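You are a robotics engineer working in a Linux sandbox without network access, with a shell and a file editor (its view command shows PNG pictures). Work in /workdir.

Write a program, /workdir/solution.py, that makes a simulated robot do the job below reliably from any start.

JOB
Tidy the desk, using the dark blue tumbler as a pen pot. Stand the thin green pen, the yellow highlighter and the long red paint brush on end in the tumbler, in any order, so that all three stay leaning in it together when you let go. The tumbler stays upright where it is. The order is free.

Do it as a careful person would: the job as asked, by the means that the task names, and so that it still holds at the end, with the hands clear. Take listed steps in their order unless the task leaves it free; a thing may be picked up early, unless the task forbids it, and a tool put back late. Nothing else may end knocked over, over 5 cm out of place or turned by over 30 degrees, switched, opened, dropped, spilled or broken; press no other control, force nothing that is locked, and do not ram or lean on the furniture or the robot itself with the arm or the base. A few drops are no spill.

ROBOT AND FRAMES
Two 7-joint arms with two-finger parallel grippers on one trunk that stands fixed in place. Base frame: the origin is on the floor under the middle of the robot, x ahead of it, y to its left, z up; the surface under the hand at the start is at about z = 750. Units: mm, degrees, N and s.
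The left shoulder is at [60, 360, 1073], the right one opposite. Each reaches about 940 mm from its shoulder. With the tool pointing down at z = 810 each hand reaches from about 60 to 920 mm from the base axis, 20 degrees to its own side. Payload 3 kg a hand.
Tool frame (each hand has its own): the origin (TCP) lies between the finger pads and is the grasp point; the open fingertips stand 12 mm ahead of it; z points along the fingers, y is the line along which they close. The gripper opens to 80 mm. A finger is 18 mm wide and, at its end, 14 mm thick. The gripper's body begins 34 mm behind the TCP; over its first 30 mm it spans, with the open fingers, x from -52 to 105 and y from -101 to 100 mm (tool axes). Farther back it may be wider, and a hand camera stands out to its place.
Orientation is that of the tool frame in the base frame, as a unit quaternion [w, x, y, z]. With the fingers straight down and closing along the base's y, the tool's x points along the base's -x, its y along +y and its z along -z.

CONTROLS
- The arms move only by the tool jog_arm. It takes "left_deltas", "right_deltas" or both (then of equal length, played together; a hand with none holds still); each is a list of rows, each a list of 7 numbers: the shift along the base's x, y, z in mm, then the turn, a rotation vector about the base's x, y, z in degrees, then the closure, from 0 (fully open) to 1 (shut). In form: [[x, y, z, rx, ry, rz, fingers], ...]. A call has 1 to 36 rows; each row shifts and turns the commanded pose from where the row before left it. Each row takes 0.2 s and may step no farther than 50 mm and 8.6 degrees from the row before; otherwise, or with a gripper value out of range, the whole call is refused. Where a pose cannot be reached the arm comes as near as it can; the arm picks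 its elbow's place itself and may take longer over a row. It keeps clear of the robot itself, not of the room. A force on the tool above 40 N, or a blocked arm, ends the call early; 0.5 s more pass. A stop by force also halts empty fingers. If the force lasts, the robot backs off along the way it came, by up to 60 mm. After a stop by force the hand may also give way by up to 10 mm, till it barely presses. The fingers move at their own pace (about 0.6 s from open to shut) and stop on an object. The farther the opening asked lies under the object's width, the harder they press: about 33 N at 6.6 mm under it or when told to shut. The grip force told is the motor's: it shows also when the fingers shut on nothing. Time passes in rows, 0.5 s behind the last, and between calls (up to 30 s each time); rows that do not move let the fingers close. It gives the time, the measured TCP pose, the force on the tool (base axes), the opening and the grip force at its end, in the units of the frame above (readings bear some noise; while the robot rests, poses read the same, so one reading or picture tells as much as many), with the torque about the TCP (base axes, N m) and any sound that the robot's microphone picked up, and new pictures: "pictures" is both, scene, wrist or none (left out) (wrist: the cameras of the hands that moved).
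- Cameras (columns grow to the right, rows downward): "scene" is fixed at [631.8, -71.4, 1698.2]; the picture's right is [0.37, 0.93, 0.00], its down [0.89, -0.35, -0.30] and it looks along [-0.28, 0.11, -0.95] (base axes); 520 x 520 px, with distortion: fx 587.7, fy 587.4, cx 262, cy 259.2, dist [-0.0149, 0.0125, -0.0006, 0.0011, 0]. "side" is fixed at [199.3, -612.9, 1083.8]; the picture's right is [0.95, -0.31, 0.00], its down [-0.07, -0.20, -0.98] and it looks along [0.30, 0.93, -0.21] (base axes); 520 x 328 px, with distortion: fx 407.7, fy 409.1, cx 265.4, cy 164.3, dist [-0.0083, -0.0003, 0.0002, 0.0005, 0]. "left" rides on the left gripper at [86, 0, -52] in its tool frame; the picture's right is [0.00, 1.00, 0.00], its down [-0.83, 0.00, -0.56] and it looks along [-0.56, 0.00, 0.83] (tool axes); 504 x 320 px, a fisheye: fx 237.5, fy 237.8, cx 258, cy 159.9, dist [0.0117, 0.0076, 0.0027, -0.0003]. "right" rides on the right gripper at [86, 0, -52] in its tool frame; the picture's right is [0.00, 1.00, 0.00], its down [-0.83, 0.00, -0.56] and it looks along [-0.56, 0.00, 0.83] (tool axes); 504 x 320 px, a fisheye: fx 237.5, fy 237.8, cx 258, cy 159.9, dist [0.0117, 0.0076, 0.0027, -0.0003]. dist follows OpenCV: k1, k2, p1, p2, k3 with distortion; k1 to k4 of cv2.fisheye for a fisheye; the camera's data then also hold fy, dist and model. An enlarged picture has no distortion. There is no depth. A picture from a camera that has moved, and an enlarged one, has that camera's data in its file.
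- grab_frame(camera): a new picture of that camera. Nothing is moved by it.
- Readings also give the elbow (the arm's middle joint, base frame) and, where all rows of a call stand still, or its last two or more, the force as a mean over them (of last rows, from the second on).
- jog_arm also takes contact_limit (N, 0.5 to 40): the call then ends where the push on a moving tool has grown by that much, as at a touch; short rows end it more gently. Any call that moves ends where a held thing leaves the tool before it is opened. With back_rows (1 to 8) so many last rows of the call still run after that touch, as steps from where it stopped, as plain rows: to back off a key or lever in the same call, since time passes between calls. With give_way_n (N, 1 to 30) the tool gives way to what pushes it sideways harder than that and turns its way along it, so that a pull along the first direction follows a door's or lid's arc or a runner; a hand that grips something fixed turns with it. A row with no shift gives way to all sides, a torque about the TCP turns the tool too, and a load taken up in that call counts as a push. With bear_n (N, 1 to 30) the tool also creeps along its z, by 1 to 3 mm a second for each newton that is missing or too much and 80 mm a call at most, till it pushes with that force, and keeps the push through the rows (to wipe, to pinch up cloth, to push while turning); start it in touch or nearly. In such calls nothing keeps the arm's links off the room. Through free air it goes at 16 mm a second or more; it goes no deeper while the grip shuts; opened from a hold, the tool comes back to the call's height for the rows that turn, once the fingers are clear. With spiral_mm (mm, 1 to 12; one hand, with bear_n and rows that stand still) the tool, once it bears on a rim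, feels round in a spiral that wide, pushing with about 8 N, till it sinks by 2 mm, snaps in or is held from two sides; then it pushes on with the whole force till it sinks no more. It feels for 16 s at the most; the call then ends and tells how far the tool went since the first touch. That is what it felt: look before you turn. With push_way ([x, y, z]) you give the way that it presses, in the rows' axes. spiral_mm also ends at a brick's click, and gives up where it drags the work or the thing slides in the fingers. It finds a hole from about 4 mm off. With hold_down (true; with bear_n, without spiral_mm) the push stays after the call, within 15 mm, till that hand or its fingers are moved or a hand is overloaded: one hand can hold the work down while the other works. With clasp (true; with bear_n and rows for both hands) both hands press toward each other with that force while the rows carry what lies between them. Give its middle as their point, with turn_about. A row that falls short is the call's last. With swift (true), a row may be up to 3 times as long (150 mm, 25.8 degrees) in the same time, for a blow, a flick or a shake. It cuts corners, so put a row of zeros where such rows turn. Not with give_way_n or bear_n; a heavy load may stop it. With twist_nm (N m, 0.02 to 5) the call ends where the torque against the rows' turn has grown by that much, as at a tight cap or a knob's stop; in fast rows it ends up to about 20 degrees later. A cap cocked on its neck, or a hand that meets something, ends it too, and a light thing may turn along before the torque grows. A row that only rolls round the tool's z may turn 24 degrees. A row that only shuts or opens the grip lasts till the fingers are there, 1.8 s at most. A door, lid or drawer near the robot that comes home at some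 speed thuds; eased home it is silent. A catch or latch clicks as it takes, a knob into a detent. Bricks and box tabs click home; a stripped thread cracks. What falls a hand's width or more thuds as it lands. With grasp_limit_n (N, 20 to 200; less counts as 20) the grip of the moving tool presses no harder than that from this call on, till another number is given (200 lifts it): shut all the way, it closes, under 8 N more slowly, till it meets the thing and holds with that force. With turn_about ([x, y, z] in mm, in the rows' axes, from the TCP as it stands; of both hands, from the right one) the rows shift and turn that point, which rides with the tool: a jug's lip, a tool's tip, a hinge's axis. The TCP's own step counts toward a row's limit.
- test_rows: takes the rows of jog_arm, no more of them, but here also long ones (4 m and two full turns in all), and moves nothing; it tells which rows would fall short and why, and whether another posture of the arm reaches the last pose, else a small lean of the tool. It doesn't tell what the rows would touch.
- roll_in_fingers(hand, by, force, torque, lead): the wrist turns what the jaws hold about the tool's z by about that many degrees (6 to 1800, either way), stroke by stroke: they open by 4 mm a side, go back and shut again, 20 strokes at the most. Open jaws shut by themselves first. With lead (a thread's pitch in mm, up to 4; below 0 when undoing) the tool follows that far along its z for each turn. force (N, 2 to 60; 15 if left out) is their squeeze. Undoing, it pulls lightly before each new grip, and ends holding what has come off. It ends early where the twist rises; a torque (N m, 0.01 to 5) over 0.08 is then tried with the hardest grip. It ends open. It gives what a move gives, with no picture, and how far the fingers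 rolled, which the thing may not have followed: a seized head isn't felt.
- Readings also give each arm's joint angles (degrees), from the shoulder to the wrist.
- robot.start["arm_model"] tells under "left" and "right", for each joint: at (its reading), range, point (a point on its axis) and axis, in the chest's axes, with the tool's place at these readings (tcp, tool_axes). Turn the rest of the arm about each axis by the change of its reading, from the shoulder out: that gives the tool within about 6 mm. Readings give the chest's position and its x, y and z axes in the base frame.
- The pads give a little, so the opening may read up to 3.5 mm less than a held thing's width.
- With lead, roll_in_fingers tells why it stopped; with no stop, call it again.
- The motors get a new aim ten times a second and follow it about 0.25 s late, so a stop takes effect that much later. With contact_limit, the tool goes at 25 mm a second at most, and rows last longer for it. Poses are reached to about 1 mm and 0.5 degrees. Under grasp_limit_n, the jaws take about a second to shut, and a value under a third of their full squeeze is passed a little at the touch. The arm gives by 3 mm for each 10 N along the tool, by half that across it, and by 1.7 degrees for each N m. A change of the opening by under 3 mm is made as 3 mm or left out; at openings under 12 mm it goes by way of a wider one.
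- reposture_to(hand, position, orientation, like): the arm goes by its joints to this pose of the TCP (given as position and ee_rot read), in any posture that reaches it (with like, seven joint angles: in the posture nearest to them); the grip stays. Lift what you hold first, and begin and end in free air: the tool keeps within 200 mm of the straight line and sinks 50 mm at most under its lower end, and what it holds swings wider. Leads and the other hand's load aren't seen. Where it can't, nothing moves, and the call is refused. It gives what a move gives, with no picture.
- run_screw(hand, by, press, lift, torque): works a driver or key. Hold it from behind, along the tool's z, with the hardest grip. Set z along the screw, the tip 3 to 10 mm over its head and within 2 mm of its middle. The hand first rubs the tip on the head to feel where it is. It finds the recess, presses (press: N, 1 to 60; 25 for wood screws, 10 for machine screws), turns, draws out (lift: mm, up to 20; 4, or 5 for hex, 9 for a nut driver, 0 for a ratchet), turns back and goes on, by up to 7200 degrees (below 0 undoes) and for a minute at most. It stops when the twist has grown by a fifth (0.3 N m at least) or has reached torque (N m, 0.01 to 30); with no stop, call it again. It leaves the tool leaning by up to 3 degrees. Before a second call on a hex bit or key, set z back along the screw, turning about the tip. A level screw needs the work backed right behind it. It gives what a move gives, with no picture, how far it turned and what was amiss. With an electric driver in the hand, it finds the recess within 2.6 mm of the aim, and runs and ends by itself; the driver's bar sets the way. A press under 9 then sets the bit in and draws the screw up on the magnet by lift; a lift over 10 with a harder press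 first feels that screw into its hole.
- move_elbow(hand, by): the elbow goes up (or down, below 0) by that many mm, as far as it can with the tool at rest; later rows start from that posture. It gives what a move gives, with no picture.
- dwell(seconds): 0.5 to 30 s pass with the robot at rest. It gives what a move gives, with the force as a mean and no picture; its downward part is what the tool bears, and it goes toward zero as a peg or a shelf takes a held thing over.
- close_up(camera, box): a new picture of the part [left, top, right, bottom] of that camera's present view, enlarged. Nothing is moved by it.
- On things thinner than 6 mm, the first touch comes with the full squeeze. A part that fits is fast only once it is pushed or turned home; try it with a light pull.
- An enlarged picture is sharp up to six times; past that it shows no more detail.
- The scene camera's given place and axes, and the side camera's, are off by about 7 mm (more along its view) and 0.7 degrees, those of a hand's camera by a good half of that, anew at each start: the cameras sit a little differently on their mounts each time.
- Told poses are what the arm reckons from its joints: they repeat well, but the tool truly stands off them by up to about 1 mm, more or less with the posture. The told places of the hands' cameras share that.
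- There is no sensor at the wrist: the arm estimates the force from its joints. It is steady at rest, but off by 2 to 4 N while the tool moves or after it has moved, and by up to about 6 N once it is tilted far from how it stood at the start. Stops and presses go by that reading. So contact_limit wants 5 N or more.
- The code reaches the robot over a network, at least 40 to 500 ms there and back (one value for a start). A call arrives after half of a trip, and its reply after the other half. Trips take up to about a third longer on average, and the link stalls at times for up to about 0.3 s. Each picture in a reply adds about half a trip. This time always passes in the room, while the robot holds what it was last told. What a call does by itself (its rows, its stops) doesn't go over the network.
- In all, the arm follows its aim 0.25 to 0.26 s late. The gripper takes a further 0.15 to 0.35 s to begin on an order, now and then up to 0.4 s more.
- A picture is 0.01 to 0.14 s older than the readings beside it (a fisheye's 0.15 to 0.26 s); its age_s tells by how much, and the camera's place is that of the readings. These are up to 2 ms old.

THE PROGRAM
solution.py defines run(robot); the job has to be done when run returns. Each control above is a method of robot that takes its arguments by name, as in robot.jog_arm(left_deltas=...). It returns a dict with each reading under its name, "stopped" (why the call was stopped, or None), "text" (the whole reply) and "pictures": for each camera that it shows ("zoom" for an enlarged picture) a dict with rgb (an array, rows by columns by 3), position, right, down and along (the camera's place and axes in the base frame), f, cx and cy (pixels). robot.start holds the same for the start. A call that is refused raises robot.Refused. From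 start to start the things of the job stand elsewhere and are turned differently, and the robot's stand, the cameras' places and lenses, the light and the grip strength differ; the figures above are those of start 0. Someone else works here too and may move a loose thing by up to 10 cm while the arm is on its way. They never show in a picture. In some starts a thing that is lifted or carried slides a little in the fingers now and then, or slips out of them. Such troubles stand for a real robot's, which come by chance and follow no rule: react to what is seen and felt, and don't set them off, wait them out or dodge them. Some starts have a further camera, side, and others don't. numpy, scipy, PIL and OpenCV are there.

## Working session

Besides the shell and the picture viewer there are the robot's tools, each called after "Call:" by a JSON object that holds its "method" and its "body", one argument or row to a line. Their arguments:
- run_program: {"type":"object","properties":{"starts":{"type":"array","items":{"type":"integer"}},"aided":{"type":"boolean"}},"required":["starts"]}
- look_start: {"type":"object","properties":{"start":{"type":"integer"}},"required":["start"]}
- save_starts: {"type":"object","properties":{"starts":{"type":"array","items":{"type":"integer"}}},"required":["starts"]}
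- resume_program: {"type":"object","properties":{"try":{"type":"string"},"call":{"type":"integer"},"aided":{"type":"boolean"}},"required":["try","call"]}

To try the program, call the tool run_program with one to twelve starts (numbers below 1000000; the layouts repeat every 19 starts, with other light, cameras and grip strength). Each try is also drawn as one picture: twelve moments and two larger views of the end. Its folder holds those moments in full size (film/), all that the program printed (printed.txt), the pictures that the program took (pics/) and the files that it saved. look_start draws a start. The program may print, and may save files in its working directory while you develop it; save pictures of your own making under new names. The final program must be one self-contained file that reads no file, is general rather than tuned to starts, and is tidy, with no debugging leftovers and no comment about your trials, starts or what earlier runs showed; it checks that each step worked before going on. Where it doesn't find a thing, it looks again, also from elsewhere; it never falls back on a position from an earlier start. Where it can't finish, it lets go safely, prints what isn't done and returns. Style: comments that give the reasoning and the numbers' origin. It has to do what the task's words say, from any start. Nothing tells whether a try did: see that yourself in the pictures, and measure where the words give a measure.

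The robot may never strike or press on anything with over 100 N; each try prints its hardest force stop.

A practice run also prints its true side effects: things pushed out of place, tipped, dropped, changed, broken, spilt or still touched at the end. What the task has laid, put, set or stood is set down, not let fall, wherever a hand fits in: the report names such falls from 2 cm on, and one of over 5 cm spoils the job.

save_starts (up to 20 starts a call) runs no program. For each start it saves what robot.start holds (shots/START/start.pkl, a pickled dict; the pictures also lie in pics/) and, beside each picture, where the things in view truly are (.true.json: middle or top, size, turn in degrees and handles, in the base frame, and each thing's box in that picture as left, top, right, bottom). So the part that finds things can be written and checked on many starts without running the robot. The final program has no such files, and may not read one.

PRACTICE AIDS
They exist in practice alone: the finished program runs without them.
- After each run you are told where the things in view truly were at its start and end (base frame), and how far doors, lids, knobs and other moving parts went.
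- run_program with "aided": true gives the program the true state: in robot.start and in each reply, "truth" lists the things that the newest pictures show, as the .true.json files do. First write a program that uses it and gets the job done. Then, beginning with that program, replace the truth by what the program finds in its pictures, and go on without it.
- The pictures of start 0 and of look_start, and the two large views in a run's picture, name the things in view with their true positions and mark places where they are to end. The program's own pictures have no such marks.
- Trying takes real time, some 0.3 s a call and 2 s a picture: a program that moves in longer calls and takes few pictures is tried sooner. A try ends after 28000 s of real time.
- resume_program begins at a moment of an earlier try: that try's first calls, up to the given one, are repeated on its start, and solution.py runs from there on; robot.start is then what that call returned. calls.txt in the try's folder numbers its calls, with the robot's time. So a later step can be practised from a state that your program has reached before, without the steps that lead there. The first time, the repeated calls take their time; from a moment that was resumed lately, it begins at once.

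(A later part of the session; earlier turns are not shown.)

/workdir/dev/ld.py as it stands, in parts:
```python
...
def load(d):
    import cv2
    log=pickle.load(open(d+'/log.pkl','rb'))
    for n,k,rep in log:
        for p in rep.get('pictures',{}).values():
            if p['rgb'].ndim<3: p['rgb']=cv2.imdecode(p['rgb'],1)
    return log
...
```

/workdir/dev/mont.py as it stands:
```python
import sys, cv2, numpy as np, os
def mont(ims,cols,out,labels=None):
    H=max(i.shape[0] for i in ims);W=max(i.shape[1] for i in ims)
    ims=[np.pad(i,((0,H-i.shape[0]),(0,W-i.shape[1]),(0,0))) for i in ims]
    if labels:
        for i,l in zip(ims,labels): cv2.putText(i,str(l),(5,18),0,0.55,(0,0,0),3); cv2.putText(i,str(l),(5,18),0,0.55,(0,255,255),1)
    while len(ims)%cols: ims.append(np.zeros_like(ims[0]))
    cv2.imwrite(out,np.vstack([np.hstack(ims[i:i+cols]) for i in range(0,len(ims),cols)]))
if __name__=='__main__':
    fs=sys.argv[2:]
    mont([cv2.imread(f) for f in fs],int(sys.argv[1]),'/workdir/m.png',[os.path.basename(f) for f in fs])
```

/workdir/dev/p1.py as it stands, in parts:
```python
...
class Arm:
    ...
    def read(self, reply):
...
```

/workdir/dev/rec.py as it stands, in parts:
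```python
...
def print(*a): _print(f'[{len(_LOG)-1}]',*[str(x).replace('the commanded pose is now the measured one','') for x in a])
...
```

```bash
cd /workdir; cat dev/p3.py
```

```text
# ---------------------------------------------------------------- planning

YAW_MIDDLE = {"left": -42, "right": 72}  # the yaw at which the last joint is mid-range, over the desk
TILTS = (40, 30, 20)   # of the hand at the pinch; past 40 its body would brush things on the desk
HOVER = 110.0          # over the pinch: the fingertips are level with the rim and the camera sees the whole rod
ENTRY = 40.0           # of the foot over the rim when the hold is measured: clear of the pen's top, 27 over it
DIP = 8.0              # of the foot under the rim when the entry is checked: too little to tip the tumbler over
PICK_PLAY, RELEASE_PLAY = 16.0, 7.0  # how much wider than the rod the jaws stand

Grasp = namedtuple("Grasp", "pose held cost")
# `entry`, `dipped`, `on_line` and `pose` (at the floor) are the poses on the way down; `way` points up the rod.
Insertion = namedtuple("Insertion", "entry dipped on_line pose way cost")
Pick = namedtuple("Pick", "planner grasp route")


def placed(poses, balls):
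    """Balls of the tool frame at each of the poses."""
    centres = from_tool(poses, balls[:, :3])
    return np.concatenate([centres, np.broadcast_to(balls[:, 3:], centres.shape[:2] + (1,))], axis=-1)


def lowest(balls):
    return (balls[..., 2] - balls[..., 3]).min(axis=-1)


def shortfall(value, enough):
    return np.maximum(enough - value, 0)


def bearing(vector):
    return np.degrees(np.arctan2(vector[1], vector[0]))


def wound_near(yaw, near):
    return yaw + 360 * round((near - yaw) / 360)


def tilt_of(held):
    """The pitch of the hand at which the rod in it lies level."""
    return np.degrees(np.arctan2(-held.way[2], -held.way[0]))


def fingertip_depth(pitch):
    """How far the pads' lowest corner (12 ahead of the TCP, 9 to the side) lies under the TCP."""
    return 12 * np.cos(np.radians(pitch)) + 9 * abs(np.sin(np.radians(pitch)))


def grasp_at(rod, reach, tilt, near_yaw, cost=0):
    """Pinch a lying rod `reach` from its foot, with the fingertips on the desk and the hand leaning toward its top."""
    pinch = rod.foot + reach * rod.way
    pose = np.array([*pinch[:2], DESK + fingertip_depth(tilt), wound_near(bearing(rod.way), near_yaw), 0, tilt])
    return Grasp(pose, rod._replace(foot=to_tool(pose, rod.foot), top=to_tool(pose, rod.top)), cost)


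def reach_of(grasp):
    return np.linalg.norm((from_tool(grasp.pose, grasp.held.foot[None])[0, 0] - grasp.pose[:3])[:2])


def retreat(pose):
    """The way out after letting go: the fingers draw back along themselves, where there is room for them, then rise."""
    back = shifted(pose, -70 * tool_axes(pose)[:, 2])
    return [back, shifted(back, 60 * UP)]


class Planner:
    """Finds grasps, insertions and routes for one arm while the other stands still and watches."""

    def __init__(self, arm, other, world):
        self.arm, self.other, self.world = arm, other, world

    def reaches(self, joints, waypoints):
        """The joint angles at the end, if the arm can follow the waypoints with its links clear of everything."""
        poses = steps(waypoints)
        track = self.arm.follow(joints, poses)
        if track is None:
            return None
        links = np.array([self.arm.link_balls(q) for q in track])
        if self.world.gap(links).min() < 10 or lowest(links).min() < DESK + 25:
            return None
        hand = placed(poses, hand_balls(FULL_OPENING))
        for balls, capsules in ((links, self.other.capsules()), (hand, self.other.capsules() + [self.arm.column()])):
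            if (capsule_distance(balls, capsules) - balls[..., 3]).min() < 0:
                return None
        return track[-1]

    def routes(self, joints, start, goal, held=None, first=()):
        """The ways through free air from `start` to `goal`: (waypoints, joint angles at the end). `first` is tried first."""
        balls = hand_balls(self.arm.opening) if held is None else np.vstack([hand_balls(2 * held.kind.radius), held.balls()])
        without = held and held.kind
        ends = placed([start, goal], balls)
        margin = min(25, self.world.gap(ends, without).min() - 4)
        level = min(DESK + 60, lowest(ends).min() - 4)
        for vias in itertools.chain(first, self.detours(start, goal)):
            waypoints = [start, *vias, goal]
            swept = placed(steps(waypoints, mm=10, degrees=3), balls)
            if lowest(swept).min() > level and self.world.gap(swept, without).min() > margin:
                end = self.reaches(joints, waypoints)
                if end is not None:
                    yield waypoints[1:], end

    def route(self, joints, start, goal, held=None):
        return next(self.routes(joints, start, goal, held), None)

    def route_back(self, trail, joints):
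        """A route to the start of the `trail` of waypoints. A short cut can leave the shoulder wound up, far from
        the `joints` it started with; then the arm goes back the way it came."""
        best, least = None, np.inf
        for waypoints, end in self.routes(self.arm.joints, self.arm.pose, trail[0], first=([], trail[:0:-1])):
            wound = np.degrees(np.abs(end - joints).max())
            if wound < least:
                best, least = waypoints, wound
            if least < 20:
                break
        return best

    @staticmethod
    def detours(start, goal):
        """Via poses to try, the plainest first. With the hand upright a change of yaw takes only the last joint."""
        top = max(start[2], goal[2])
        yield []
        for rise in (0, 50, 110):
            first, last = (np.r_[pose[:2], top + rise, pose[3:]] for pose in (start, goal))
            yield [first, last]
            yield [np.r_[first[:3], goal[3], 0, 0], last]
            yield [first, np.r_[last[:3], start[3], 0, 0]]
            yield [np.r_[first[:4], 0, 0], np.r_[(first[:3] + last[:3]) / 2, goal[3], 0, 0], last]
            for y in (-60, 60, 180):
                yield [first, np.r_[430, y, top + rise, (start[3] + goal[3]) / 2, 0, 0], last]

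    def descent_gap(self, pose, kind):
        """How close the open hand comes to anything but this rod on its way down to `pose`."""
        descent = steps([shifted(pose, HOVER * UP), pose], mm=10)
        return self.world.gap(placed(descent, hand_balls(2 * kind.radius + PICK_PLAY)), kind).min()

    def grasps(self, rod, holds, tilts):
        """The ways to pinch a lying rod that leave the hand clear, with either winding of the wrist."""
        middle = YAW_MIDDLE[self.arm.side]
        for (head_down, reach, cost), tilt in itertools.product(holds, tilts):
            grasp = grasp_at(rod.with_foot(head_down), reach, tilt, middle)
            gap = self.descent_gap(grasp.pose, rod.kind)
            for yaw in grasp.pose[3] + np.array([0, -360, 360]):
                if gap > 3 and abs(yaw - middle) < 200:
                    yield Grasp(np.r_[grasp.pose[:3], yaw, 0, tilt], grasp.held,
                                cost + 0.5 * abs(tilts[0] - tilt) + 2 * shortfall(gap, 12))

    def approach(self, pose, held=None):
        """A route to the hover pose over `pose` from which the arm can go on down, and the joint angles there."""
        hover = shifted(pose, HOVER * UP)
        found = self.route(self.arm.joints, self.arm.pose, hover, held)
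        return found if found and self.reaches(found[1], [hover, pose]) is not None else None

    def mouth(self, kind):
        """The place in the tumbler's mouth that is farthest from the rim and from the tops of the rods in it."""
        spots = self.world.tumbler + np.vstack([ring(radius, 2 * radius + 1) for radius in range(0, 22, 3)])
        probes = np.stack([at_height(spots, RIM + height) for height in (-DIP, 0, 10, 20, 30)], axis=1)
        return spots[self.world.gap(balls_at(probes, kind.radius), kind, hollow=True).argmax()]

    def lines(self, kind):
        """The best lines for a rod from the tumbler's floor up: their feet, directions and costs."""
        spots = self.world.tumbler + np.vstack([ring(0, 1), ring(7, 6), ring(13, 12), ring(18, 12), ring(22, 12)])
        feet = at_height(np.repeat(spots, len(spots), axis=0), FLOOR)
        ways = unit(at_height(np.tile(spots, (len(spots), 1)), RIM) - feet)
        lean = np.degrees(np.arccos(ways[:, 2]))
        room = self.world.gap(balls_at(feet[:, None] + np.arange(kind.radius, 190, 8)[:, None] * ways[:, None], kind.radius),
                              kind, hollow=True)
        # At a lean of 10 degrees none of the three can balance on its end, so it comes to rest against the rim.
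        cost = 3 * shortfall(room, 7) + 2 * shortfall(lean, 10) + 2 * shortfall(16, lean)
        best = np.argsort(cost)[:100]
        return feet[best], ways[best], cost[best]

    def insertions(self, held):
        """For each yaw that shows the hand's side to the watching camera, the best way down into the tumbler."""
        kind, world = held.kind, self.world
        feet, ways, line_cost = self.lines(kind)
        mouth = self.mouth(kind)
        hand = hand_balls(2 * kind.radius + RELEASE_PLAY)
        side_on = bearing(world.tumbler - self.other.pose[:2]) + (90 if self.arm.side == "right" else -90)
        for aside in (0, -16, 16, -32, 32, -48, 48):
            local = Rotation.from_euler("z", -side_on - aside, degrees=True).apply(ways)
            poses = np.c_[feet, np.full(len(feet), side_on + aside), np.degrees(np.arctan2(-local[:, 1], local[:, 2])),
                          tilt_of(held) - 90 + np.degrees(np.arcsin(local[:, 0]))]
            poses[:, :3] -= tool_axes(poses) @ held.foot
            gap = lowest(placed(poses, hand)) - DESK - 8
            for rise in (0, 10, 22, 45, 80):
                gap = np.minimum(gap, world.gap(placed(shifted(poses, rise * ways), hand), kind, hollow=True))
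            cost = line_cost + 4 * shortfall(gap, 8) + 0.3 * np.abs(poses[:, 4]) + 0.1 * abs(aside)
            i = np.where(gap > 2, cost, np.inf).argmin()
            if gap[i] > 2:
                entry, dipped = (shifted(poses[i], at_height(mouth, RIM + height) - feet[i]) for height in (ENTRY, -DIP))
                on_line = shifted(poses[i], ways[i] * (RIM - 25 - FLOOR))
                yield Insertion(entry, dipped, on_line, poses[i], ways[i], cost[i])

    def delivery(self, joints, start, held):
        """A route from `start` to an insertion that the arm can see through: (waypoints, insertion), or None."""
        for insertion in sorted(self.insertions(held), key=lambda i: i.cost + 0.1 * abs(i.entry[3] - start[3])):
            way_out = retreat(insertion.pose)
            if self.world.gap(placed(way_out, hand_balls(2 * held.kind.radius + RELEASE_PLAY)), held.kind).min() > 5:
                found = self.route(joints, start, insertion.entry, held)
                if found and self.reaches(found[1], [*insertion[:4], *way_out]) is not None:
                    return found[0], insertion
        return None

    def put_down(self, held, away_from=None):
        """A route to the hover pose over a clear spot of the desk, at which the rod can be pinched well: (waypoints, pose)."""
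        kind, pitch = held.kind, np.clip(tilt_of(held), -10, TILTS[0])
        options = []
        # The bare wood between the desk's edges, the mat and the post, measured from the post.
        for x, y, turn in grid((-290, -240, -190, -140), (130, 180, 230, 280, 330), np.arange(-180, 180, 30)):
            middle, way = at_height(self.world.post + (x, y), DESK + kind.radius), level_way(turn)
            rod = Rod(kind, middle - kind.length / 2 * way, middle + kind.length / 2 * way, held.head_down)
            pose = np.array([0, 0, 0, wound_near(turn, YAW_MIDDLE[self.arm.side]), 0, pitch])
            pose[:3] = middle - tool_axes(pose) @ held.middle
            pose[2] += shortfall(lowest(placed(pose, np.vstack([hand_balls(FULL_OPENING), held.balls()])))[0], DESK)
            if self.world.gap(rod.balls(), kind) > 30 and not (away_from and rod.apart(away_from) < 50):
                options.append((np.linalg.norm(pose[:2] - self.arm.pose[:2]) + abs(pose[3] - self.arm.pose[3]), rod, pose))
        for _, rod, pose in sorted(options, key=lambda option: option[0]):
            if self.descent_gap(pose, kind) > 12 and self.is_handy(rod):
                found = self.approach(pose, held)
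                if found:
                    return found[0], pose
        return None

    def is_handy(self, rod):
        """Whether an arm coming straight from its home could pinch a rod lying so, at the full tilt and with room."""
        for planner in (self, Planner(self.other, self.arm, self.world)):
            arm = planner.arm
            for grasp in planner.grasps(rod, rod.kind.holds, TILTS[:1]):
                poses = steps([HOME[arm.side], shifted(grasp.pose, HOVER * UP), grasp.pose])
                if grasp.cost == 0 and abs(grasp.pose[3] - YAW_MIDDLE[arm.side]) < 90 and arm.follow(arm.home_joints, poses) is not None:
                    return True
        return False


def ranked_grasps(planners, rod, holds, tilts):
    options = [(grasp, planner) for planner in planners for grasp in planner.grasps(rod, holds, tilts)]
    return sorted(options, key=lambda option: option[0].cost)


def pick_for_tumbler(planners, rod):
    """The cheapest pick, over both arms, from which the rod can go straight into the tumbler; None if there is none."""
    best, least = None, np.inf
    for grasp, planner in ranked_grasps(planners, rod, rod.kind.holds, TILTS):
        if best and grasp.cost > best.grasp.cost + 8:
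            break
        approach = planner.approach(grasp.pose)
        delivery = approach and planner.delivery(approach[1], approach[0][-1], grasp.held)
        if delivery:
            carry = np.abs(np.diff([approach[0][-1], *delivery[0]], axis=0)).sum(axis=0)
            cost = grasp.cost + delivery[1].cost + 0.02 * carry[:3].sum() + 0.05 * carry[3]
            if cost < least:
                best, least = Pick(planner, grasp, approach[0]), cost
    return best


def pick_for_shifting(planners, rod):
    """A pick with the hand about upright, which needs the least room, anywhere along the rod's middle."""
    holds = [(head_down, rod.kind.length * share, 40 * abs(share - 0.5)) for head_down in (False, True) for share in (0.5, 0.3, 0.7)]
    for grasp, planner in ranked_grasps(planners, rod, holds, (0, 15, 30)):
        approach = planner.approach(grasp.pose)
        if approach:
            return Pick(planner, grasp, approach[0])
    return None
```

```bash
cd /workdir; cat dev/p4.py
```

```text
# ---------------------------------------------------------------- the job

# Places from which a hand's camera sees the desk from other sides than at home. They are 60 mm over the tallest
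# thing (the brush in the tumbler) and stay short of the boom.
LOOKOUTS = {"left": ((400, 210, 1010, 0, 0, 5), (430, 120, 1010, -150, 0, 25), (420, 160, 1010, -90, 0, -15)),
            "right": ((400, -110, 1010, 0, 0, 5), (430, -20, 1010, 150, 0, 25), (420, -60, 1010, 90, 0, -15))}
CAMERA_AT, CAMERA_SLANT = np.array([[86.0, 0, -52]]), 34.0  # in the tool frame; its view's angle to the fingers

# The least scores that count as a sighting: about half of what a clear view gives.
SURE_LYING, SURE_HELD, SURE_STANDING, SURE_TUMBLER, SURE_POST = 0.3, 0.25, 10.0, 0.3, 0.15
EMPTY = 4.0    # jaws that shut to less than this hold nothing: the pen reads 7.5 at the least
ERRANDS = 14   # three do it if nothing slips or is moved


class Job:
    def __init__(self, robot):
        self.robot, self.world = robot, World()
        left, right = self.arms = Arm(robot, "left"), Arm(robot, "right")
        self.planners = Planner(left, right, self.world), Planner(right, left, self.world)
        self.mounts = {"left": np.zeros(6), "right": np.zeros(6)}
        self.held = None   # the Rod in the working hand, in its tool frame
        self.trail = []    # the working arm's waypoints through free air since it left home

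    # ------------------------------------------------------------ looking

    def look(self, arm, half_angle=None):
        """A picture from a hand's camera; with `half_angle` (radians), only its middle, enlarged."""
        if half_angle:
            lens = self.robot.start["pictures"][arm.side]
            half = min(half_angle * lens["f"], 140)
            box = [round(lens[centre] + side * half) for side in (-1, 1) for centre in ("cx", "cy")]
            picture = self.robot.close_up(camera=arm.side, box=box)["pictures"]["zoom"]
        else:
            picture = self.robot.grab_frame(camera=arm.side)["pictures"][arm.side]
        view = View(arm.side, picture, self.mounts[arm.side])
        view.hide(placed(arm.pose, hand_balls(arm.opening))[0])
        return view

    def watch(self, arm):
        """Turn a hand at its home toward the tumbler and take a close picture of it and the space over it."""
        target = at_height(self.world.tumbler, RIM + 25)
        pose = np.r_[HOME[arm.side][:3], bearing(target - HOME[arm.side][:3]), 0, 0]
        for _ in range(3):
            sight = target - from_tool(pose, CAMERA_AT)[0, 0]
            pose[5] = CAMERA_SLANT - np.degrees(np.arccos(-unit(sight)[2]))
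        if np.abs(pose - arm.pose).max() > 2:
            arm.move(pose)
        return self.look(arm, np.arctan(150 / np.linalg.norm(sight)))

    def lookout_views(self, planner):
        """Pictures from one arm's lookouts; it ends at home."""
        arm, views = planner.arm, []
        self.trail, joints = [HOME[arm.side]], arm.joints
        for pose in np.array(LOOKOUTS[arm.side], float):
            found = planner.route(arm.joints, arm.pose, pose)
            if found:
                self.travel(arm, found[0])
                views.append(self.look(arm))
        self.go_back(planner, joints)
        return views

    def prepare(self):
        """Bring both hands home, calibrate their cameras and find the boom."""
        for arm in self.arms:
            # A hand may start right beside the boom, so it first draws straight back.
            arm.move(np.r_[min(arm.pose[0], HOME[arm.side][0]), arm.pose[1:]], HOME[arm.side])
            arm.home_joints = arm.joints
        views = [self.look(arm) for arm in self.arms]
        for planner in self.planners:
            views += self.lookout_views(planner)
        self.mounts = calibrate(views)
        for view in views:
            view.correct(self.mounts[view.camera])
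        self.world.post, score = find_post(views)
        if score < SURE_POST:
            raise Trouble("the microphone boom was not found, so there is no telling where the arms are safe")
        self.world.fixtures = fixtures_round(self.world.post)

    def take_stock(self):
        """With both hands at home, find the tumbler and every rod afresh; what is missing is sought from the lookouts."""
        world, before = self.world, self.world.standing
        was_at = world.tumbler
        views = [self.look(arm) for arm in self.arms]
        further = (self.lookout_views(planner) for planner in self.planners)
        centre, score = find_tumbler(views)
        while score < SURE_TUMBLER:
            more = next(further, None)
            if more is None:
                world.standing = {}
                raise GivenUp("the tumbler was not found standing upright")
            centre, score = find_tumbler(more)
        world.tumbler = centre
        close = [self.watch(arm) for arm in self.arms]
        world.tumbler, _ = find_tumbler(close, centre)
        world.clutter = find_clutter(views)
        lying, standing = {}, {}
        while True:
            for kind in KINDS:
                if kind not in lying and kind not in standing:
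                    rod, score = find_lying(views, kind)
                    if score > SURE_LYING:
                        lying[kind] = rod
                        continue
                    earlier = before[kind].moved(at_height(world.tumbler - was_at, 0)) if kind in before else None
                    rod, score = find_standing(close, kind, world.tumbler, earlier)
                    if score > SURE_STANDING:
                        standing[kind] = rod
            views = next(further, None) if len(lying) + len(standing) < len(KINDS) else None
            if views is None:
                break
            close += views
        world.lying, world.standing = lying, standing

    def tumbler_stays(self, planner, view):
        """Whether the watching hand's picture shows the tumbler where it was; if it has moved, it is found anew."""
        world = self.world
        centre, score = find_tumbler([view], world.tumbler)
        if score > SURE_TUMBLER and np.linalg.norm(centre - world.tumbler) < 7:
            return True
        views = [self.look(planner.other), self.look(planner.arm)]
        centre, score = find_tumbler(views[:1])
        if score < SURE_TUMBLER:
            raise Trouble("the tumbler can't be seen")
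        shift, world.tumbler = centre - world.tumbler, centre
        views[0] = self.watch(planner.other)
        world.tumbler, _ = find_tumbler(views, centre)
        for kind, rod in world.standing.items():
            world.standing[kind], _ = find_standing(views, kind, world.tumbler, rod.moved(at_height(shift, 0)))
        return False

    # ------------------------------------------------------------ moving

    def travel(self, arm, waypoints):
        for waypoint in waypoints:
            self.trail.append(waypoint)
        arm.move(*waypoints)

    def go_back(self, planner, joints):
        route = planner.route_back(self.trail, joints)
        if route is None:
            raise GivenUp(f"no free way home for the {planner.arm.side} hand")
        planner.arm.move(*route)

    def pick(self, planner, grasp):
        """From the hover pose: go down on the rod, looking at each stage since it may be moved, pinch it and lift it."""
        arm, kind, world = planner.arm, grasp.held.kind, self.world
        reach, tilt = reach_of(grasp), grasp.pose[5]

        def sighted(leeway):
            view = self.look(arm)
            rod, score = find_lying([view], kind)
            if score < SURE_LYING or rod.apart(world.lying[kind]) > leeway:
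                raise Trouble(f"the {kind.name} is not where it was seen")
            world.lying[kind] = rod
            return grasp_at(rod.with_foot(grasp.held.head_down), reach, tilt, arm.pose[3])

        try:
            grasp = sighted(25)
            if planner.descent_gap(grasp.pose, kind) < 1:
                raise Trouble(f"no room for the hand at the {kind.name}")
            arm.move(shifted(grasp.pose, HOVER * UP))
            if arm.feel(shifted(grasp.pose, 24 * UP), 5):  # the fingertips stop short of the thickest rod's top
                raise Trouble(f"the hand met something over the {kind.name}")
            grasp = sighted(12)
            arm.move(shifted(grasp.pose, 24 * UP))
            arm.set_down(grasp.pose, UP)
            if arm.pose[2] > grasp.pose[2] + 5.5:  # the mat is 3 thick
                raise Trouble(f"the fingers landed on something beside the {kind.name}")
            grasp = sighted(5)
            arm.set_jaws(0)
            if not EMPTY < arm.opening < 2 * kind.radius + 5:
                arm.set_jaws(2 * kind.radius + PICK_PLAY)
                raise Trouble(f"the jaws did not shut on the {kind.name}")
            rod = world.lying.pop(kind).with_foot(grasp.held.head_down)
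            foot, top = to_tool(arm.pose, np.array([rod.foot, rod.top])) * (1, 0, 1)  # the jaws have centred it
            self.held = rod._replace(foot=foot, top=top)
        finally:
            arm.move(np.r_[arm.pose[:2], grasp.pose[2] + HOVER, arm.pose[3:]])

    def hold_stays(self, planner):
        """Whether the watching camera shows the tumbler and the rod in the hand as they were planned for."""
        arm, kind = planner.arm, self.held.kind
        if arm.opening < EMPTY:
            raise Trouble(f"the {kind.name} slipped out of the fingers")
        view = self.watch(planner.other)
        if not self.tumbler_stays(planner, view):
            return False
        held, score = find_held(view, arm.pose, self.held)
        if score < SURE_HELD:
            raise Trouble(f"the {kind.name} can't be seen in the hand")
        if np.linalg.norm(held.foot - self.held.foot) < 4:
            return True
        self.held = held
        return False

    def enter(self, planner):
        """Carry the rod over the tumbler and dip its foot into the mouth; gives the insertion to go on with.

        A foot that lands on the rim tips the tumbler with less force than the arm can feel, and the rod may pivot
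        in the fingers on its way. So the hold is measured over the mouth, and again once the foot is just inside."""
        arm = planner.arm
        self.tumbler_stays(planner, self.watch(planner.other))
        for _ in range(6):
            delivery = planner.delivery(arm.joints, arm.pose, self.held)
            if delivery is None:
                raise Trouble(f"no way into the tumbler with the {self.held.kind.name} held as it is")
            route, insertion = delivery
            self.travel(arm, route)
            if self.hold_stays(planner):
                entered = False
                try:
                    entered = not arm.feel(insertion.dipped, 5) and self.hold_stays(planner)
                finally:
                    if not entered:
                        arm.move(insertion.entry)
                if entered:
                    return insertion
        raise Trouble(f"the {self.held.kind.name} did not stay put in the fingers")

    def stand_in_tumbler(self, planner):
        arm, kind = planner.arm, self.held.kind
        insertion = self.enter(planner)
        try:
            if not arm.feel(insertion.on_line, 5):
                arm.set_down(insertion.pose, insertion.way)
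            foot, top = from_tool(arm.pose, np.array([self.held.foot, self.held.top]))[0]
            if foot[2] > FLOOR + 12:
                raise Trouble(f"the {kind.name} met something {foot[2] - FLOOR:.0f} mm over the tumbler's floor")
        except Trouble:
            arm.move(insertion.on_line, insertion.dipped, insertion.entry)
            raise
        arm.set_jaws(2 * kind.radius + RELEASE_PLAY)
        self.world.standing[kind] = self.held._replace(foot=foot, top=top)
        self.held = None
        arm.move(*retreat(arm.pose))

    def lay_down(self, planner, away_from=None):
        """Lay the held rod on a clear spot of the desk, from where it can be pinched anew."""
        arm, kind = planner.arm, self.held.kind
        plan = planner.put_down(self.held, away_from)
        if plan is None:
            raise GivenUp(f"no clear spot for the {kind.name}")
        route, pose = plan
        self.travel(arm, route)
        try:
            arm.set_down(pose, UP)
            arm.set_jaws(2 * kind.radius + PICK_PLAY)
            self.held = None
        finally:
            arm.move(route[-1])

    def choose(self):
        """The next pick, and whether it goes to the tumbler or only to a handier spot of the desk."""
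        for rod in self.world.lying.values():
            for chooser in (pick_for_tumbler, pick_for_shifting):
                pick = chooser(self.planners, rod)
                if pick:
                    return pick, chooser is pick_for_tumbler
        raise GivenUp("what is left on the desk is out of reach or hemmed in")

    def errand(self):
        """Fetch one rod. Whatever goes wrong, the hand ends empty and at home."""
        (planner, grasp, route), to_tumbler = self.choose()
        arm, kind = planner.arm, grasp.held.kind
        self.trail, joints = [arm.pose], arm.joints
        lay_at = self.world.lying[kind]
        try:
            arm.set_jaws(2 * kind.radius + PICK_PLAY)
            self.travel(arm, route)
            self.pick(planner, grasp)
            if to_tumbler:
                self.stand_in_tumbler(planner)
            else:
                self.lay_down(planner, lay_at)
        except Trouble as trouble:
            print(f"{kind.name}: {trouble}")
            self.empty_hand(planner)
        self.go_back(planner, joints)
        arm.set_jaws(FULL_OPENING)

    def empty_hand(self, planner):
        planner.arm.jog(planner.arm.pose[None])  # the jaws take a moment to shut when the rod has gone
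        if self.held and planner.arm.opening > EMPTY:
            try:
                self.lay_down(planner)
            except Trouble as trouble:
                print(trouble)
        self.held = None

    def tidy(self):
        self.prepare()
        self.take_stock()
        for _ in range(ERRANDS):
            if not self.world.lying:
                return
            self.errand()
            self.take_stock()


def run(robot):
    job = Job(robot)
    try:
        job.tidy()
    except (Trouble, GivenUp, robot.Refused) as reason:
        print(f"Stopped: {reason}")
    missing = [kind.name for kind in KINDS if kind not in job.world.standing]
    print(f"Not done; not seen standing in the tumbler: {', '.join(missing)}" if missing else "Done: all three stand in the tumbler.")
```

View /workdir/runs/007_start1/film.png

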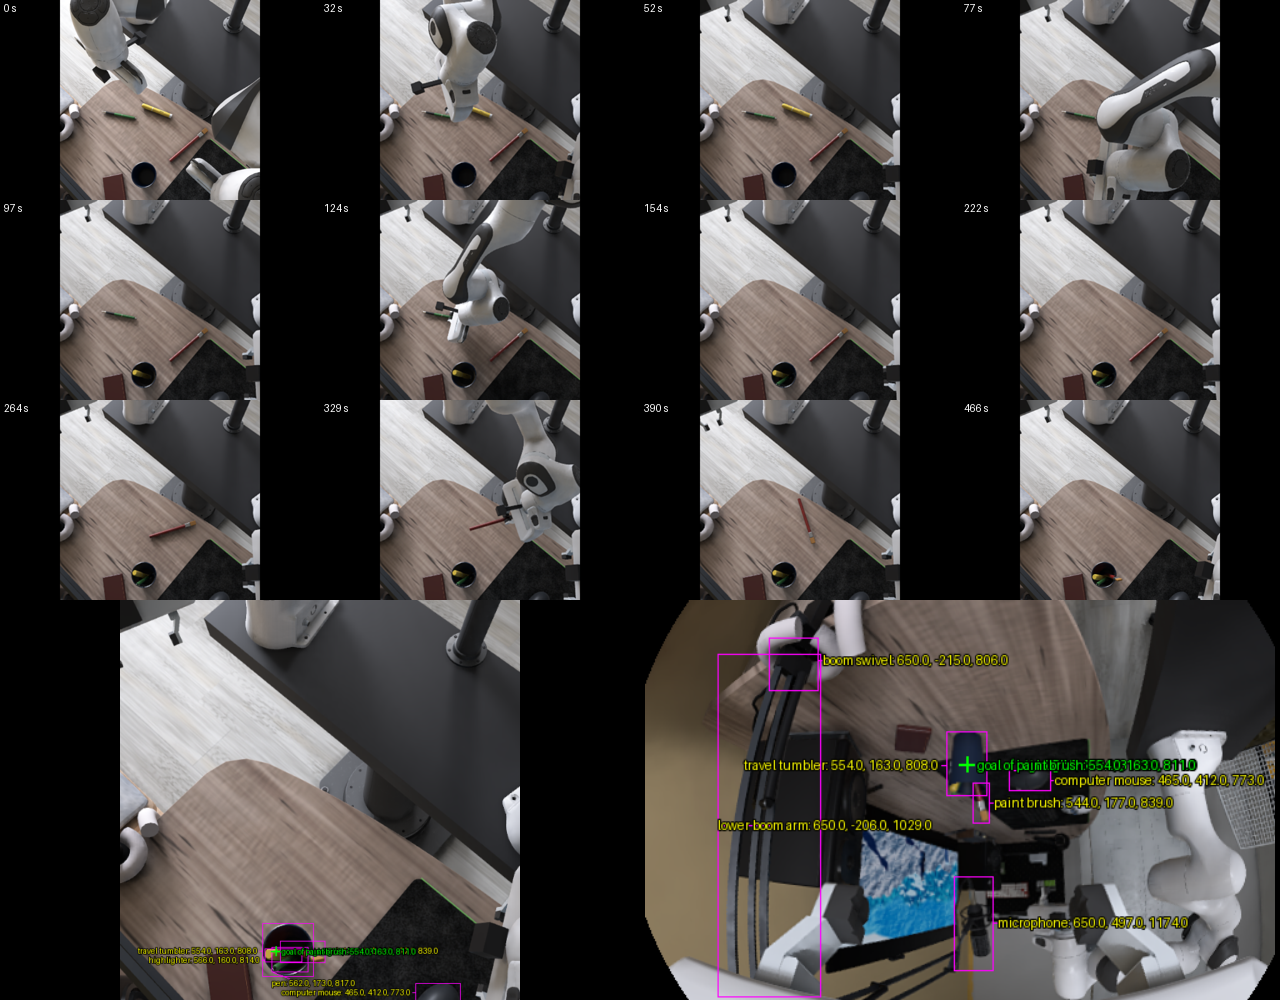

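```bash
cd /workdir; cat dev/ld.py dev/show.py dev/tw.py; cat runs/007_start1/printed.txt; ls runs/007_start1 | head -20; sed -n 85,185p runs/007_start1/calls.txt | cut -c1-150
```

```text
import pickle,sys,time,glob,os
sys.path.insert(0,'/workdir/dev')
from mont import mont
def load(d):
    import cv2
    log=pickle.load(open(d+'/log.pkl','rb'))
    for n,k,rep in log:
        for p in rep.get('pictures',{}).values():
            if p['rgb'].ndim<3: p['rgb']=cv2.imdecode(p['rgb'],1)
    return log
def truth(log):
    T={}
    for n,k,rep in log:
        for t in rep.get('truth',[]): T[t['name']]=t
    return T
def views_of(log,View,mounts=None):
    out=[]
    for n,k,rep in log[1:]:
        if n in('grab_frame','close_up') and k['camera'] in('left','right'):
            p=list(rep['pictures'].values())[0]
            out.append(View(k['camera'],p,*([mounts[k['camera']]] if mounts else [])))
    return out
# python3 dev/show.py RUNDIR COLS [call indexes | a:b]  -> m.png of the pictures taken in those calls
exec(open('/workdir/dev/ld.py').read())
log=load(sys.argv[1]); cols=int(sys.argv[2]); sel=[]
for a in sys.argv[3:]:
    sel+=list(range(*map(int,a.split(':')))) if ':' in a else [int(a)]
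ims=[];lab=[]
for i,(n,k,rep) in enumerate(log):
    if i and (not sel or i in sel):
        for c,p in rep.get('pictures',{}).items(): ims.append(p['rgb'][...,::-1].copy()); lab.append(f"{i} {k.get('camera',c)} t={rep.get('time_s')}")
mont(ims,cols,'/workdir/m.png',lab); print(len(ims))
def truth_rod(kind,t):
    a=np.radians(t['yaw']); d=np.array([np.cos(a),np.sin(a),0]); c=np.array(t['centre'],float); c[2]=DESK+kind.radius
    return Rod(kind,c-d*kind.length/2,c+d*kind.length/2,False)
def truth_world(w,T):
    w.tumbler=np.array(T['travel tumbler']['centre'][:2],float)
    post=np.array(T['boom swivel']['pivot'][:2] if 'boom swivel' in T else T['lower boom arm']['pivot'][:2],float)
    w.fixtures=fixtures_round(post); o=at_height(post,DESK)
    w.clutter=[(o+(13,329,-100),o+(13,329,-100),128),(o+(-210,628,5),o+(-160,628,5),42)]
    for k in KINDS:
        if k not in w.standing and k.name in T: w.lying[k]=truth_rod(k,T[k.name])
[97] paint brush: the paint brush is not where it was seen
[142] paint brush: stopped in row 4 (right hand): the held thing left the tool; 
[181] paint brush: the paint brush did not stay put in the fingers
[233] Done: all three stand in the tumbler.
cpu 81.0
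calls.txt
film
film.png
finds.pkl
log.pkl
pics
printed.txt
solution.py
85 156.5 s close_up
86 174.5 s jog_arm
87 180.0 s jog_arm
88 180.1 s grab_frame
89 181.4 s jog_arm
90 185.7 s jog_arm
91 185.8 s grab_frame
92 187.1 s jog_arm
93 188.4 s jog_arm
94 192.0 s jog_arm
95 192.8 s jog_arm
96 193.0 s grab_frame
97 194.8 s jog_arm
98 195.7 s jog_arm
99 201.2 s jog_arm
100 202.6 s jog_arm
101 202.8 s grab_frame
102 203.0 s grab_frame
103 203.4 s close_up
104 203.7 s close_up
105 222.2 s jog_arm
106 227.7 s jog_arm
107 227.9 s grab_frame
108 229.1 s jog_arm
109 233.4 s jog_arm
110 233.5 s grab_frame
111 234.8 s jog_arm
112 236.0 s jog_arm
113 239.7 s jog_arm
114 240.6 s jog_arm
115 240.7 s grab_frame
116 242.4 s jog_arm
117 243.8 s jog_arm
118 245.4 s jog_arm
119 250.3 s jog_arm
120 254.1 s jog_arm
121 255.0 s jog_arm
122 256.2 s jog_arm
123 257.7 s jog_arm
124 264.0 s jog_arm
125 265.4 s jog_arm
126 265.6 s grab_frame
127 265.8 s grab_frame
128 266.3 s close_up
129 266.7 s close_up
130 273.2 s jog_arm
131 277.7 s jog_arm
132 277.9 s grab_frame
133 279.1 s jog_arm
134 283.4 s jog_arm
135 283.5 s grab_frame
136 284.8 s jog_arm
137 286.2 s jog_arm
138 290.0 s jog_arm
139 290.9 s jog_arm
140 291.0 s grab_frame
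141 292.7 s jog_arm
142 294.1 s jog_arm
143 295.0 s jog_arm
144 299.4 s jog_arm
145 300.9 s jog_arm
146 301.1 s grab_frame
147 301.3 s grab_frame
148 301.8 s close_up
149 302.0 s close_up
150 308.1 s jog_arm
151 312.5 s jog_arm
152 312.7 s grab_frame
153 314.0 s jog_arm
154 318.2 s jog_arm
155 318.4 s grab_frame
156 319.6 s jog_arm
157 320.9 s jog_arm
158 325.1 s jog_arm
159 325.9 s jog_arm
160 326.1 s grab_frame
161 327.7 s jog_arm
162 329.1 s jog_arm
163 329.3 s close_up
164 337.3 s jog_arm
165 337.4 s close_up
166 339.8 s jog_arm
167 339.9 s close_up
168 342.4 s jog_arm
169 342.5 s close_up
170 345.2 s jog_arm
171 345.3 s close_up
172 348.2 s jog_arm
173 348.4 s close_up
174 349.9 s jog_arm
175 351.9 s jog_arm
176 352.0 s close_up
177 354.0 s jog_arm
178 354.1 s close_up
179 357.1 s jog_arm
180 357.3 s close_up
181 358.6 s jog_arm
182 359.5 s jog_arm
183 363.6 s jog_arm
184 368.5 s jog_arm
185 372.7 s jog_arm
```

```bash
cd /workdir; cat > dev/b1.py <<'E'
# python3 dev/b1.py RUNDIR [a:b] : finds against truth
exec(open('/workdir/dev/ld.py').read())
import numpy as np
np.set_printoptions(precision=1,suppress=True,linewidth=200)
d=sys.argv[1]; a,b=map(int,sys.argv[2].split(':')) if len(sys.argv)>2 else (0,10**6)
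log=pickle.load(open(d+'/log.pkl','rb')); F=pickle.load(open(d+'/finds.pkl','rb'))
def T(i):
    o={}
    for n,k,rep in log[:i+1]:
        for t in rep.get('truth',[]): o[t['name']]=t
    return o
for n,i,args,r in F:
    if not a<=i<b: continue
    t=T(i)
    if n=='find_lying':
        rod,s=r; tt=t.get(rod[1]); c=(rod[2]+rod[3])/2; w=rod[3]-rod[2]
        print(i,'lying',rod[1],'%.2f'%s,len(args[0]),c, 'yaw %.0f'%np.degrees(np.arctan2(w[1],w[0])), '| err',tt and c-tt['centre'], tt and tt['yaw'])
    elif n=='find_standing':
        rod,s=r; tt=t.get(rod[1]); c=(rod[2]+rod[3])/2
        print(i,'stand',rod[1],'%.1f'%s,c,rod[4],'| err',tt and c-tt['centre'])
    elif n=='find_held':
        rod,s=r; tt=t.get(rod[1]); w=rod[3]-rod[2]; h=args[2]
        import cv2
        from scipy.spatial.transform import Rotation
        pose=args[1]; R=Rotation.from_euler('ZXY',pose[3:],degrees=True).as_matrix()@np.diag([-1,1,-1.])
        c=pose[:3]+R@(rod[2]+rod[3])/2; c0=pose[:3]+R@(h[2]+h[3])/2
        print(i,'held',rod[1],'%.2f'%s,'foot',rod[2],'was',h[2],'| err',tt and c-tt['centre'],'prior err',tt and c0-tt['centre'])
    elif n=='find_tumbler':
        print(i,'tumbler',len(args[0]),'%.2f'%r[1],r[0],'| err',r[0]-t['travel tumbler']['centre'][:2] if 'travel tumbler' in t else None)
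    elif n=='find_post': print(i,'post',r)
    elif n=='find_clutter': print(i,'clutter',len(r), r and np.mean([(c[0]+c[1])/2 for c in r],0), [ (k,v['centre']) for k,v in t.items() if 'wallet' in k])
E
python3 dev/b1.py runs/007_start1
```

```text
18 post [array([ 644.5, -206. ]), np.float32(0.5359203)]
20 tumbler 2 0.62 [553.1 165. ] | err [-0.9  2. ]
24 tumbler 2 0.74 [554.2 163.1] | err [0.2 0.1]
24 clutter 8 [663. 116. 757.] [('leather wallet', [663.0, 114.0, 757.0])]
24 lying highlighter 0.59 2 [352.7  20.5 758.5] yaw -69 | err [ 2.7 -3.5  0.5] -69.0
24 lying pen 0.73 2 [461.4 -72.8 755. ] yaw -58 | err [2.4 0.2 0. ] -59.0
24 lying paint brush 0.84 2 [368.5 199.5 756. ] yaw 172 | err [ 1.5 -0.5  0. ] 172.0
27 lying highlighter 1.05 1 [350.4  26.4 758.5] yaw -69 | err [0.4 2.4 0.5] -69.0
30 lying highlighter 1.18 1 [350.2  27.5 758.5] yaw -69 | err [0.2 3.5 0.5] -69.0
35 lying highlighter 1.26 1 [350.2  28.3 758.5] yaw -69 | err [0.2 4.3 0.5] -69.0
38 tumbler 1 0.47 [552.2 159.8] | err [-1.8 -3.2]
40 tumbler 1 0.74 [552.8 160.4] | err [-1.2 -2.6]
40 held highlighter 0.84 foot [78.5  0.  77.2] was [79.5 -0.  77.2] | err [ 0.3  0.7 -3.1] prior err [-0.2  1.5 -3.7]
42 tumbler 1 0.73 [552.4 160.1] | err [-1.6 -2.9]
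42 held highlighter 1.13 foot [81.3  0.  78.7] was [79.5 -0.  77.2] | err [ 0.9 -0.5 -3.8] prior err [ 0.4 -0.  -1.3]
52 tumbler 2 0.56 [554.4 163.4] | err [0.4 0.4]
54 tumbler 2 0.67 [554.  163.2] | err [0.  0.2]
54 clutter 8 [667.9 112.3 757. ] [('leather wallet', [663.0, 114.0, 757.0])]
54 lying highlighter 0.12 2 [672.4  16.4 758.5] yaw 124 | err [ 113.4 -138.6  -55.5] -59.0
54 stand highlighter 32.5 [563.7 149.  813. ] False | err [ 4.7 -6.  -1. ]
54 lying pen 0.79 2 [461.3 -72.8 755. ] yaw -59 | err [2.3 0.2 0. ] -59.0
54 lying paint brush 0.87 2 [369.2 199.1 756. ] yaw 172 | err [ 2.2 -0.9  0. ] 172.0
57 lying pen 1.30 1 [458.2 -72.1 755. ] yaw -59 | err [-0.8  0.9  0. ] -59.0
60 lying pen 1.39 1 [458.6 -71.8 755. ] yaw -59 | err [-0.4  1.2  0. ] -59.0
65 lying pen 1.37 1 [458.2 -72.1 755. ] yaw -59 | err [-0.8  0.9  0. ] -59.0
68 tumbler 1 0.63 [552.2 159.4] | err [-1.8 -3.6]
71 tumbler 1 0.73 [552.6 160.1] | err [-1.4 -2.9]
71 held pen 1.20 foot [90.   0.  88.2] was [86.7  0.  86.9] | err [ 0.4  0.8 -2.8] prior err [1.4 0.3 0.5]
73 tumbler 1 0.76 [552.5 159.6] | err [-1.5 -3.4]
73 held pen 1.29 foot [89.2  0.  86.8] was [86.7  0.  86.9] | err [ 1.1 -0.5 -1. ] prior err [ 1.2 -0.4  1. ]
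83 tumbler 2 0.53 [554.6 162.9] | err [ 0.6 -0.1]
85 tumbler 2 0.65 [554.2 163.4] | err [0.2 0.4]
85 clutter 8 [664. 111. 757.] [('leather wallet', [663.0, 114.0, 757.0])]
85 lying highlighter 0.12 2 [669.4  21.3 758.5] yaw -52 | err [ 109.4 -133.7  -55.5] -59.0
85 stand highlighter 34.1 [566.4 146.4 813.6] False | err [ 6.4 -8.6 -0.4]
85 lying pen 0.23 2 [301.1 323.8 755. ] yaw -84 | err [-260.9  150.8  -62. ] 174.0
85 stand pen 48.0 [564.6 167.5 818.3] True | err [ 2.6 -5.5  1.3]
85 lying paint brush 0.86 2 [368.7 199.1 756. ] yaw 172 | err [ 1.7 -0.9  0. ] 172.0
88 lying paint brush 1.29 1 [365.2 198.7 756. ] yaw 172 | err [-1.8 -1.3  0. ] 172.0
91 lying paint brush 1.33 1 [360.3 199.2 756. ] yaw 172 | err [-6.7 -0.8  0. ] 172.0
96 lying paint brush 1.14 1 [354.8 199.9 756. ] yaw 172 | err [-12.2  -0.1   0. ] 172.0
102 tumbler 2 0.53 [555.2 162.9] | err [ 1.2 -0.1]
104 tumbler 2 0.65 [554.2 163.2] | err [0.2 0.2]
104 clutter 8 [664.7 109.9 757. ] [('leather wallet', [663.0, 114.0, 757.0])]
104 lying highlighter 0.17 2 [676.8  15.6 758.5] yaw 128 | err [ 116.8 -139.4  -55.5] -59.0
104 stand highlighter 36.9 [568.5 147.5 813.5] False | err [ 8.5 -7.5 -0.5]
104 lying pen 0.22 2 [300.4 319.4 755. ] yaw -85 | err [-261.6  146.4  -62. ] 174.0
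104 stand pen 49.0 [564.1 167.3 818.3] True | err [ 2.1 -5.7  1.3]
104 lying paint brush 0.87 2 [369.5 199.  756. ] yaw 172 | err [ 2.5 -1.   0. ] 172.0
107 lying paint brush 1.30 1 [364.5 199.1 756. ] yaw 172 | err [-2.5 -0.9  0. ] 172.0
110 lying paint brush 1.33 1 [359.5 199.3 756. ] yaw 172 | err [-7.5 -0.7  0. ] 172.0
115 lying paint brush 1.14 1 [356.8 199.9 756. ] yaw 172 | err [-10.2  -0.1   0. ] 172.0
127 tumbler 2 0.54 [555.1 163.4] | err [1.1 0.4]
129 tumbler 2 0.65 [554.2 163.5] | err [0.2 0.5]
129 clutter 8 [664.7 109.5 757. ] [('leather wallet', [663.0, 114.0, 757.0])]
129 lying highlighter 0.16 2 [669.7  24.7 758.5] yaw -52 | err [ 109.7 -130.3  -55.5] -59.0
129 stand highlighter 38.3 [570.  146.6 813.6] False | err [10.  -8.4 -0.4]
129 lying pen 0.22 2 [300.8 302.  755. ] yaw 87 | err [-261.2  129.   -62. ] 174.0
129 stand pen 49.9 [564.6 167.4 818.3] True | err [ 2.6 -5.6  1.3]
129 lying paint brush 0.93 2 [366.4 116.6 756. ] yaw 150 | err [ 3.4 -2.4  0. ] 150.0
132 lying paint brush 1.15 1 [363.7 119.4 756. ] yaw 150 | err [0.7 0.4 0. ] 150.0
135 lying paint brush 1.30 1 [362.5 119.3 756. ] yaw 150 | err [-0.5  0.3  0. ] 150.0
140 lying paint brush 1.22 1 [364.5 118.1 756. ] yaw 150 | err [ 1.5 -0.9  0. ] 150.0
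147 tumbler 2 0.54 [555.4 162.9] | err [ 1.4 -0.1]
149 tumbler 2 0.64 [554.4 163.2] | err [0.4 0.2]
149 clutter 8 [666.5 110.7 757. ] [('leather wallet', [663.0, 114.0, 757.0])]
149 lying highlighter 0.16 2 [669.3  25.3 758.5] yaw -52 | err [ 109.3 -129.7  -55.5] -59.0
149 stand highlighter 36.3 [570.2 146.9 813.5] False | err [10.2 -8.1 -0.5]
149 lying pen 0.24 2 [302.3 297.4 755. ] yaw 88 | err [-259.7  124.4  -62. ] 174.0
149 stand pen 48.7 [564.9 167.1 818.2] True | err [ 2.9 -5.9  1.2]
149 lying paint brush 0.92 2 [360.7 121.  756. ] yaw 149 | err [ 3.7 -2.   0. ] 149.0
152 lying paint brush 1.16 1 [356.4 125.1 756. ] yaw 149 | err [-0.6  2.1  0. ] 149.0
155 lying paint brush 1.30 1 [356.6 124.3 756. ] yaw 149 | err [-0.4  1.3  0. ] 149.0
160 lying paint brush 1.20 1 [358.6 123.5 756. ] yaw 149 | err [1.6 0.5 0. ] 149.0
163 tumbler 1 0.62 [554.8 163.6] | err [0.8 0.6]
165 tumbler 1 0.63 [555.4 162.9] | err [ 1.4 -0.1]
165 held paint brush 1.09 foot [ 87.6   0.  110.2] was [94.9  0.  92.9] | err [-1.   7.1 -8. ] prior err [-5.4  2.1 -1.3]
167 tumbler 1 0.61 [554.9 163.5] | err [0.9 0.5]
167 held paint brush 1.22 foot [ 83.4   0.  105.9] was [ 87.6   0.  110.2] | err [-0.2 -5.5 -2.8] prior err [-0.2 -6.6 -8.7]
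169 tumbler 1 0.64 [555.2 163.1] | err [1.2 0.1]
169 held paint brush 1.10 foot [ 95.6   0.  118.1] was [ 83.4   0.  105.9] | err [  2.1   3.  -20. ] prior err [ 1.1  5.3 -2.9]
171 tumbler 1 0.63 [554.9 163.5] | err [0.9 0.5]
171 held paint brush 1.18 foot [ 95.6   0.  117.6] was [ 95.6   0.  118.1] | err [  3.4  -1.6 -17.7] prior err [  3.5  -1.5 -18.1]
173 tumbler 1 0.63 [554.9 163.4] | err [0.9 0.4]
173 held paint brush 1.31 foot [ 84.    0.  105.9] was [ 95.6   0.  118.1] | err [ 1.5  1.5 -1.7] prior err [  4.2  -1.8 -18. ]
176 tumbler 1 0.63 [555.  163.5] | err [1.  0.5]
176 held paint brush 1.18 foot [ 88.6   0.  109.8] was [ 84.    0.  105.9] | err [-0.4  2.  -7.3] prior err [-0.   3.5 -1.5]
178 tumbler 1 0.63 [555.1 163.2] | err [1.1 0.2]
178 held paint brush 1.20 foot [ 89.7   0.  111.3] was [ 88.6   0.  109.8] | err [ 1.8  0.3 -8.8] prior err [ 1.4  0.4 -7. ]
180 tumbler 1 0.60 [555.1 163.1] | err [1.1 0.1]
180 held paint brush 1.36 foot [ 84.4   0.  106. ] was [ 88.6   0.  109.8] | err [ 0.8  1.1 -2. ] prior err [ 1.4  0.2 -7.5]
191 tumbler 2 0.53 [555.2 163. ] | err [1.2 0. ]
193 tumbler 2 0.65 [554.2 163.4] | err [0.2 0.4]
193 clutter 8 [664.6 108.9 757. ] [('leather wallet', [663.0, 114.0, 757.0])]
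193 lying highlighter 0.17 2 [675.9  16.7 758.5] yaw 127 | err [ 115.9 -138.3  -55.5] -59.0
193 stand highlighter 36.2 [570.  146.7 813.6] False | err [10.  -8.3 -0.4]
193 lying pen 0.26 2 [301.3 359.5 755. ] yaw -85 | err [-260.7  186.5  -62. ] 174.0
193 stand pen 48.8 [564.8 167.2 818.2] True | err [ 2.8 -5.8  1.2]
193 lying paint brush 0.82 2 [355.8  73.7 756. ] yaw 60 | err [ 0.8 -2.3  0. ] 60.0
196 lying paint brush 1.30 1 [355.1  76.4 756. ] yaw 60 | err [0.1 0.4 0. ] 60.0
199 lying paint brush 1.40 1 [355.7  77.8 756. ] yaw 60 | err [0.7 1.8 0. ] 60.0
204 lying paint brush 1.32 1 [355.4  78.  756. ] yaw 60 | err [0.4 2.  0. ] 60.0
207 tumbler 1 0.62 [555.1 163.1] | err [1.1 0.1]
209 tumbler 1 0.62 [555.4 162.8] | err [ 1.4 -0.2]
209 held paint brush 1.13 foot [102.5   0.  114.8] was [93.4  0.  89.8] | err [  3.3   6.9 -22.1] prior err [-3.   5.7  1.2]
211 tumbler 1 0.62 [555.  163.4] | err [1.  0.4]
211 held paint brush 1.15 foot [ 88.9   0.  101.9] was [102.5   0.  114.8] | err [ 0.5  0.8 -3.3] prior err [  3.2  -2.3 -21.6]
213 tumbler 1 0.62 [555.  163.6] | err [1.  0.6]
213 held paint brush 1.20 foot [ 87.7   0.  101. ] was [ 88.9   0.  101.9] | err [ 0.4  1.9 -1.8] prior err [-0.3  1.1 -3.2]
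215 tumbler 1 0.61 [555.1 163.2] | err [1.1 0.2]
215 held paint brush 1.24 foot [ 88.3   0.  100.4] was [ 88.9   0.  101.9] | err [ 0.3  0.9 -2. ] prior err [ 0.1  0.5 -3.5]
224 tumbler 2 0.51 [555.  163.6] | err [1.  0.6]
226 tumbler 2 0.58 [554.2 163.5] | err [0.2 0.5]
226 clutter 8 [662. 112. 757.] [('leather wallet', [663.0, 114.0, 757.0])]
226 lying highlighter 0.24 2 [672.8  17.2 758.5] yaw 141 | err [ 106.8 -142.8  -55.5] -47.0
226 stand highlighter 8.1 [571.4 148.1 813.6] False | err [  5.4 -11.9  -0.4]
226 lying pen 0.27 2 [300.5 378.5 755. ] yaw 87 | err [-261.5  205.5  -62. ] 174.0
226 stand pen 48.0 [564.2 169.2 818.7] True | err [ 2.2 -3.8  1.7]
226 lying paint brush 0.13 2 [692.   24.1 756. ] yaw -40 | err [ 148.  -152.9  -83. ] 107.0
226 stand paint brush 64.8 [546.5 179.8 837.9] False | err [ 2.5  2.8 -1.1]
233 lying highlighter 0.19 3 [614.  154.5 758.5] yaw -20 | err [ 48.   -5.5 -55.5] -47.0
233 stand highlighter 135.8 [574.9 157.1 813.1] False | err [ 8.9 -2.9 -0.9]
```

```bash
cd /workdir; python3 dev/show.py runs/007_start1 4 163:181
```

```text
9
```

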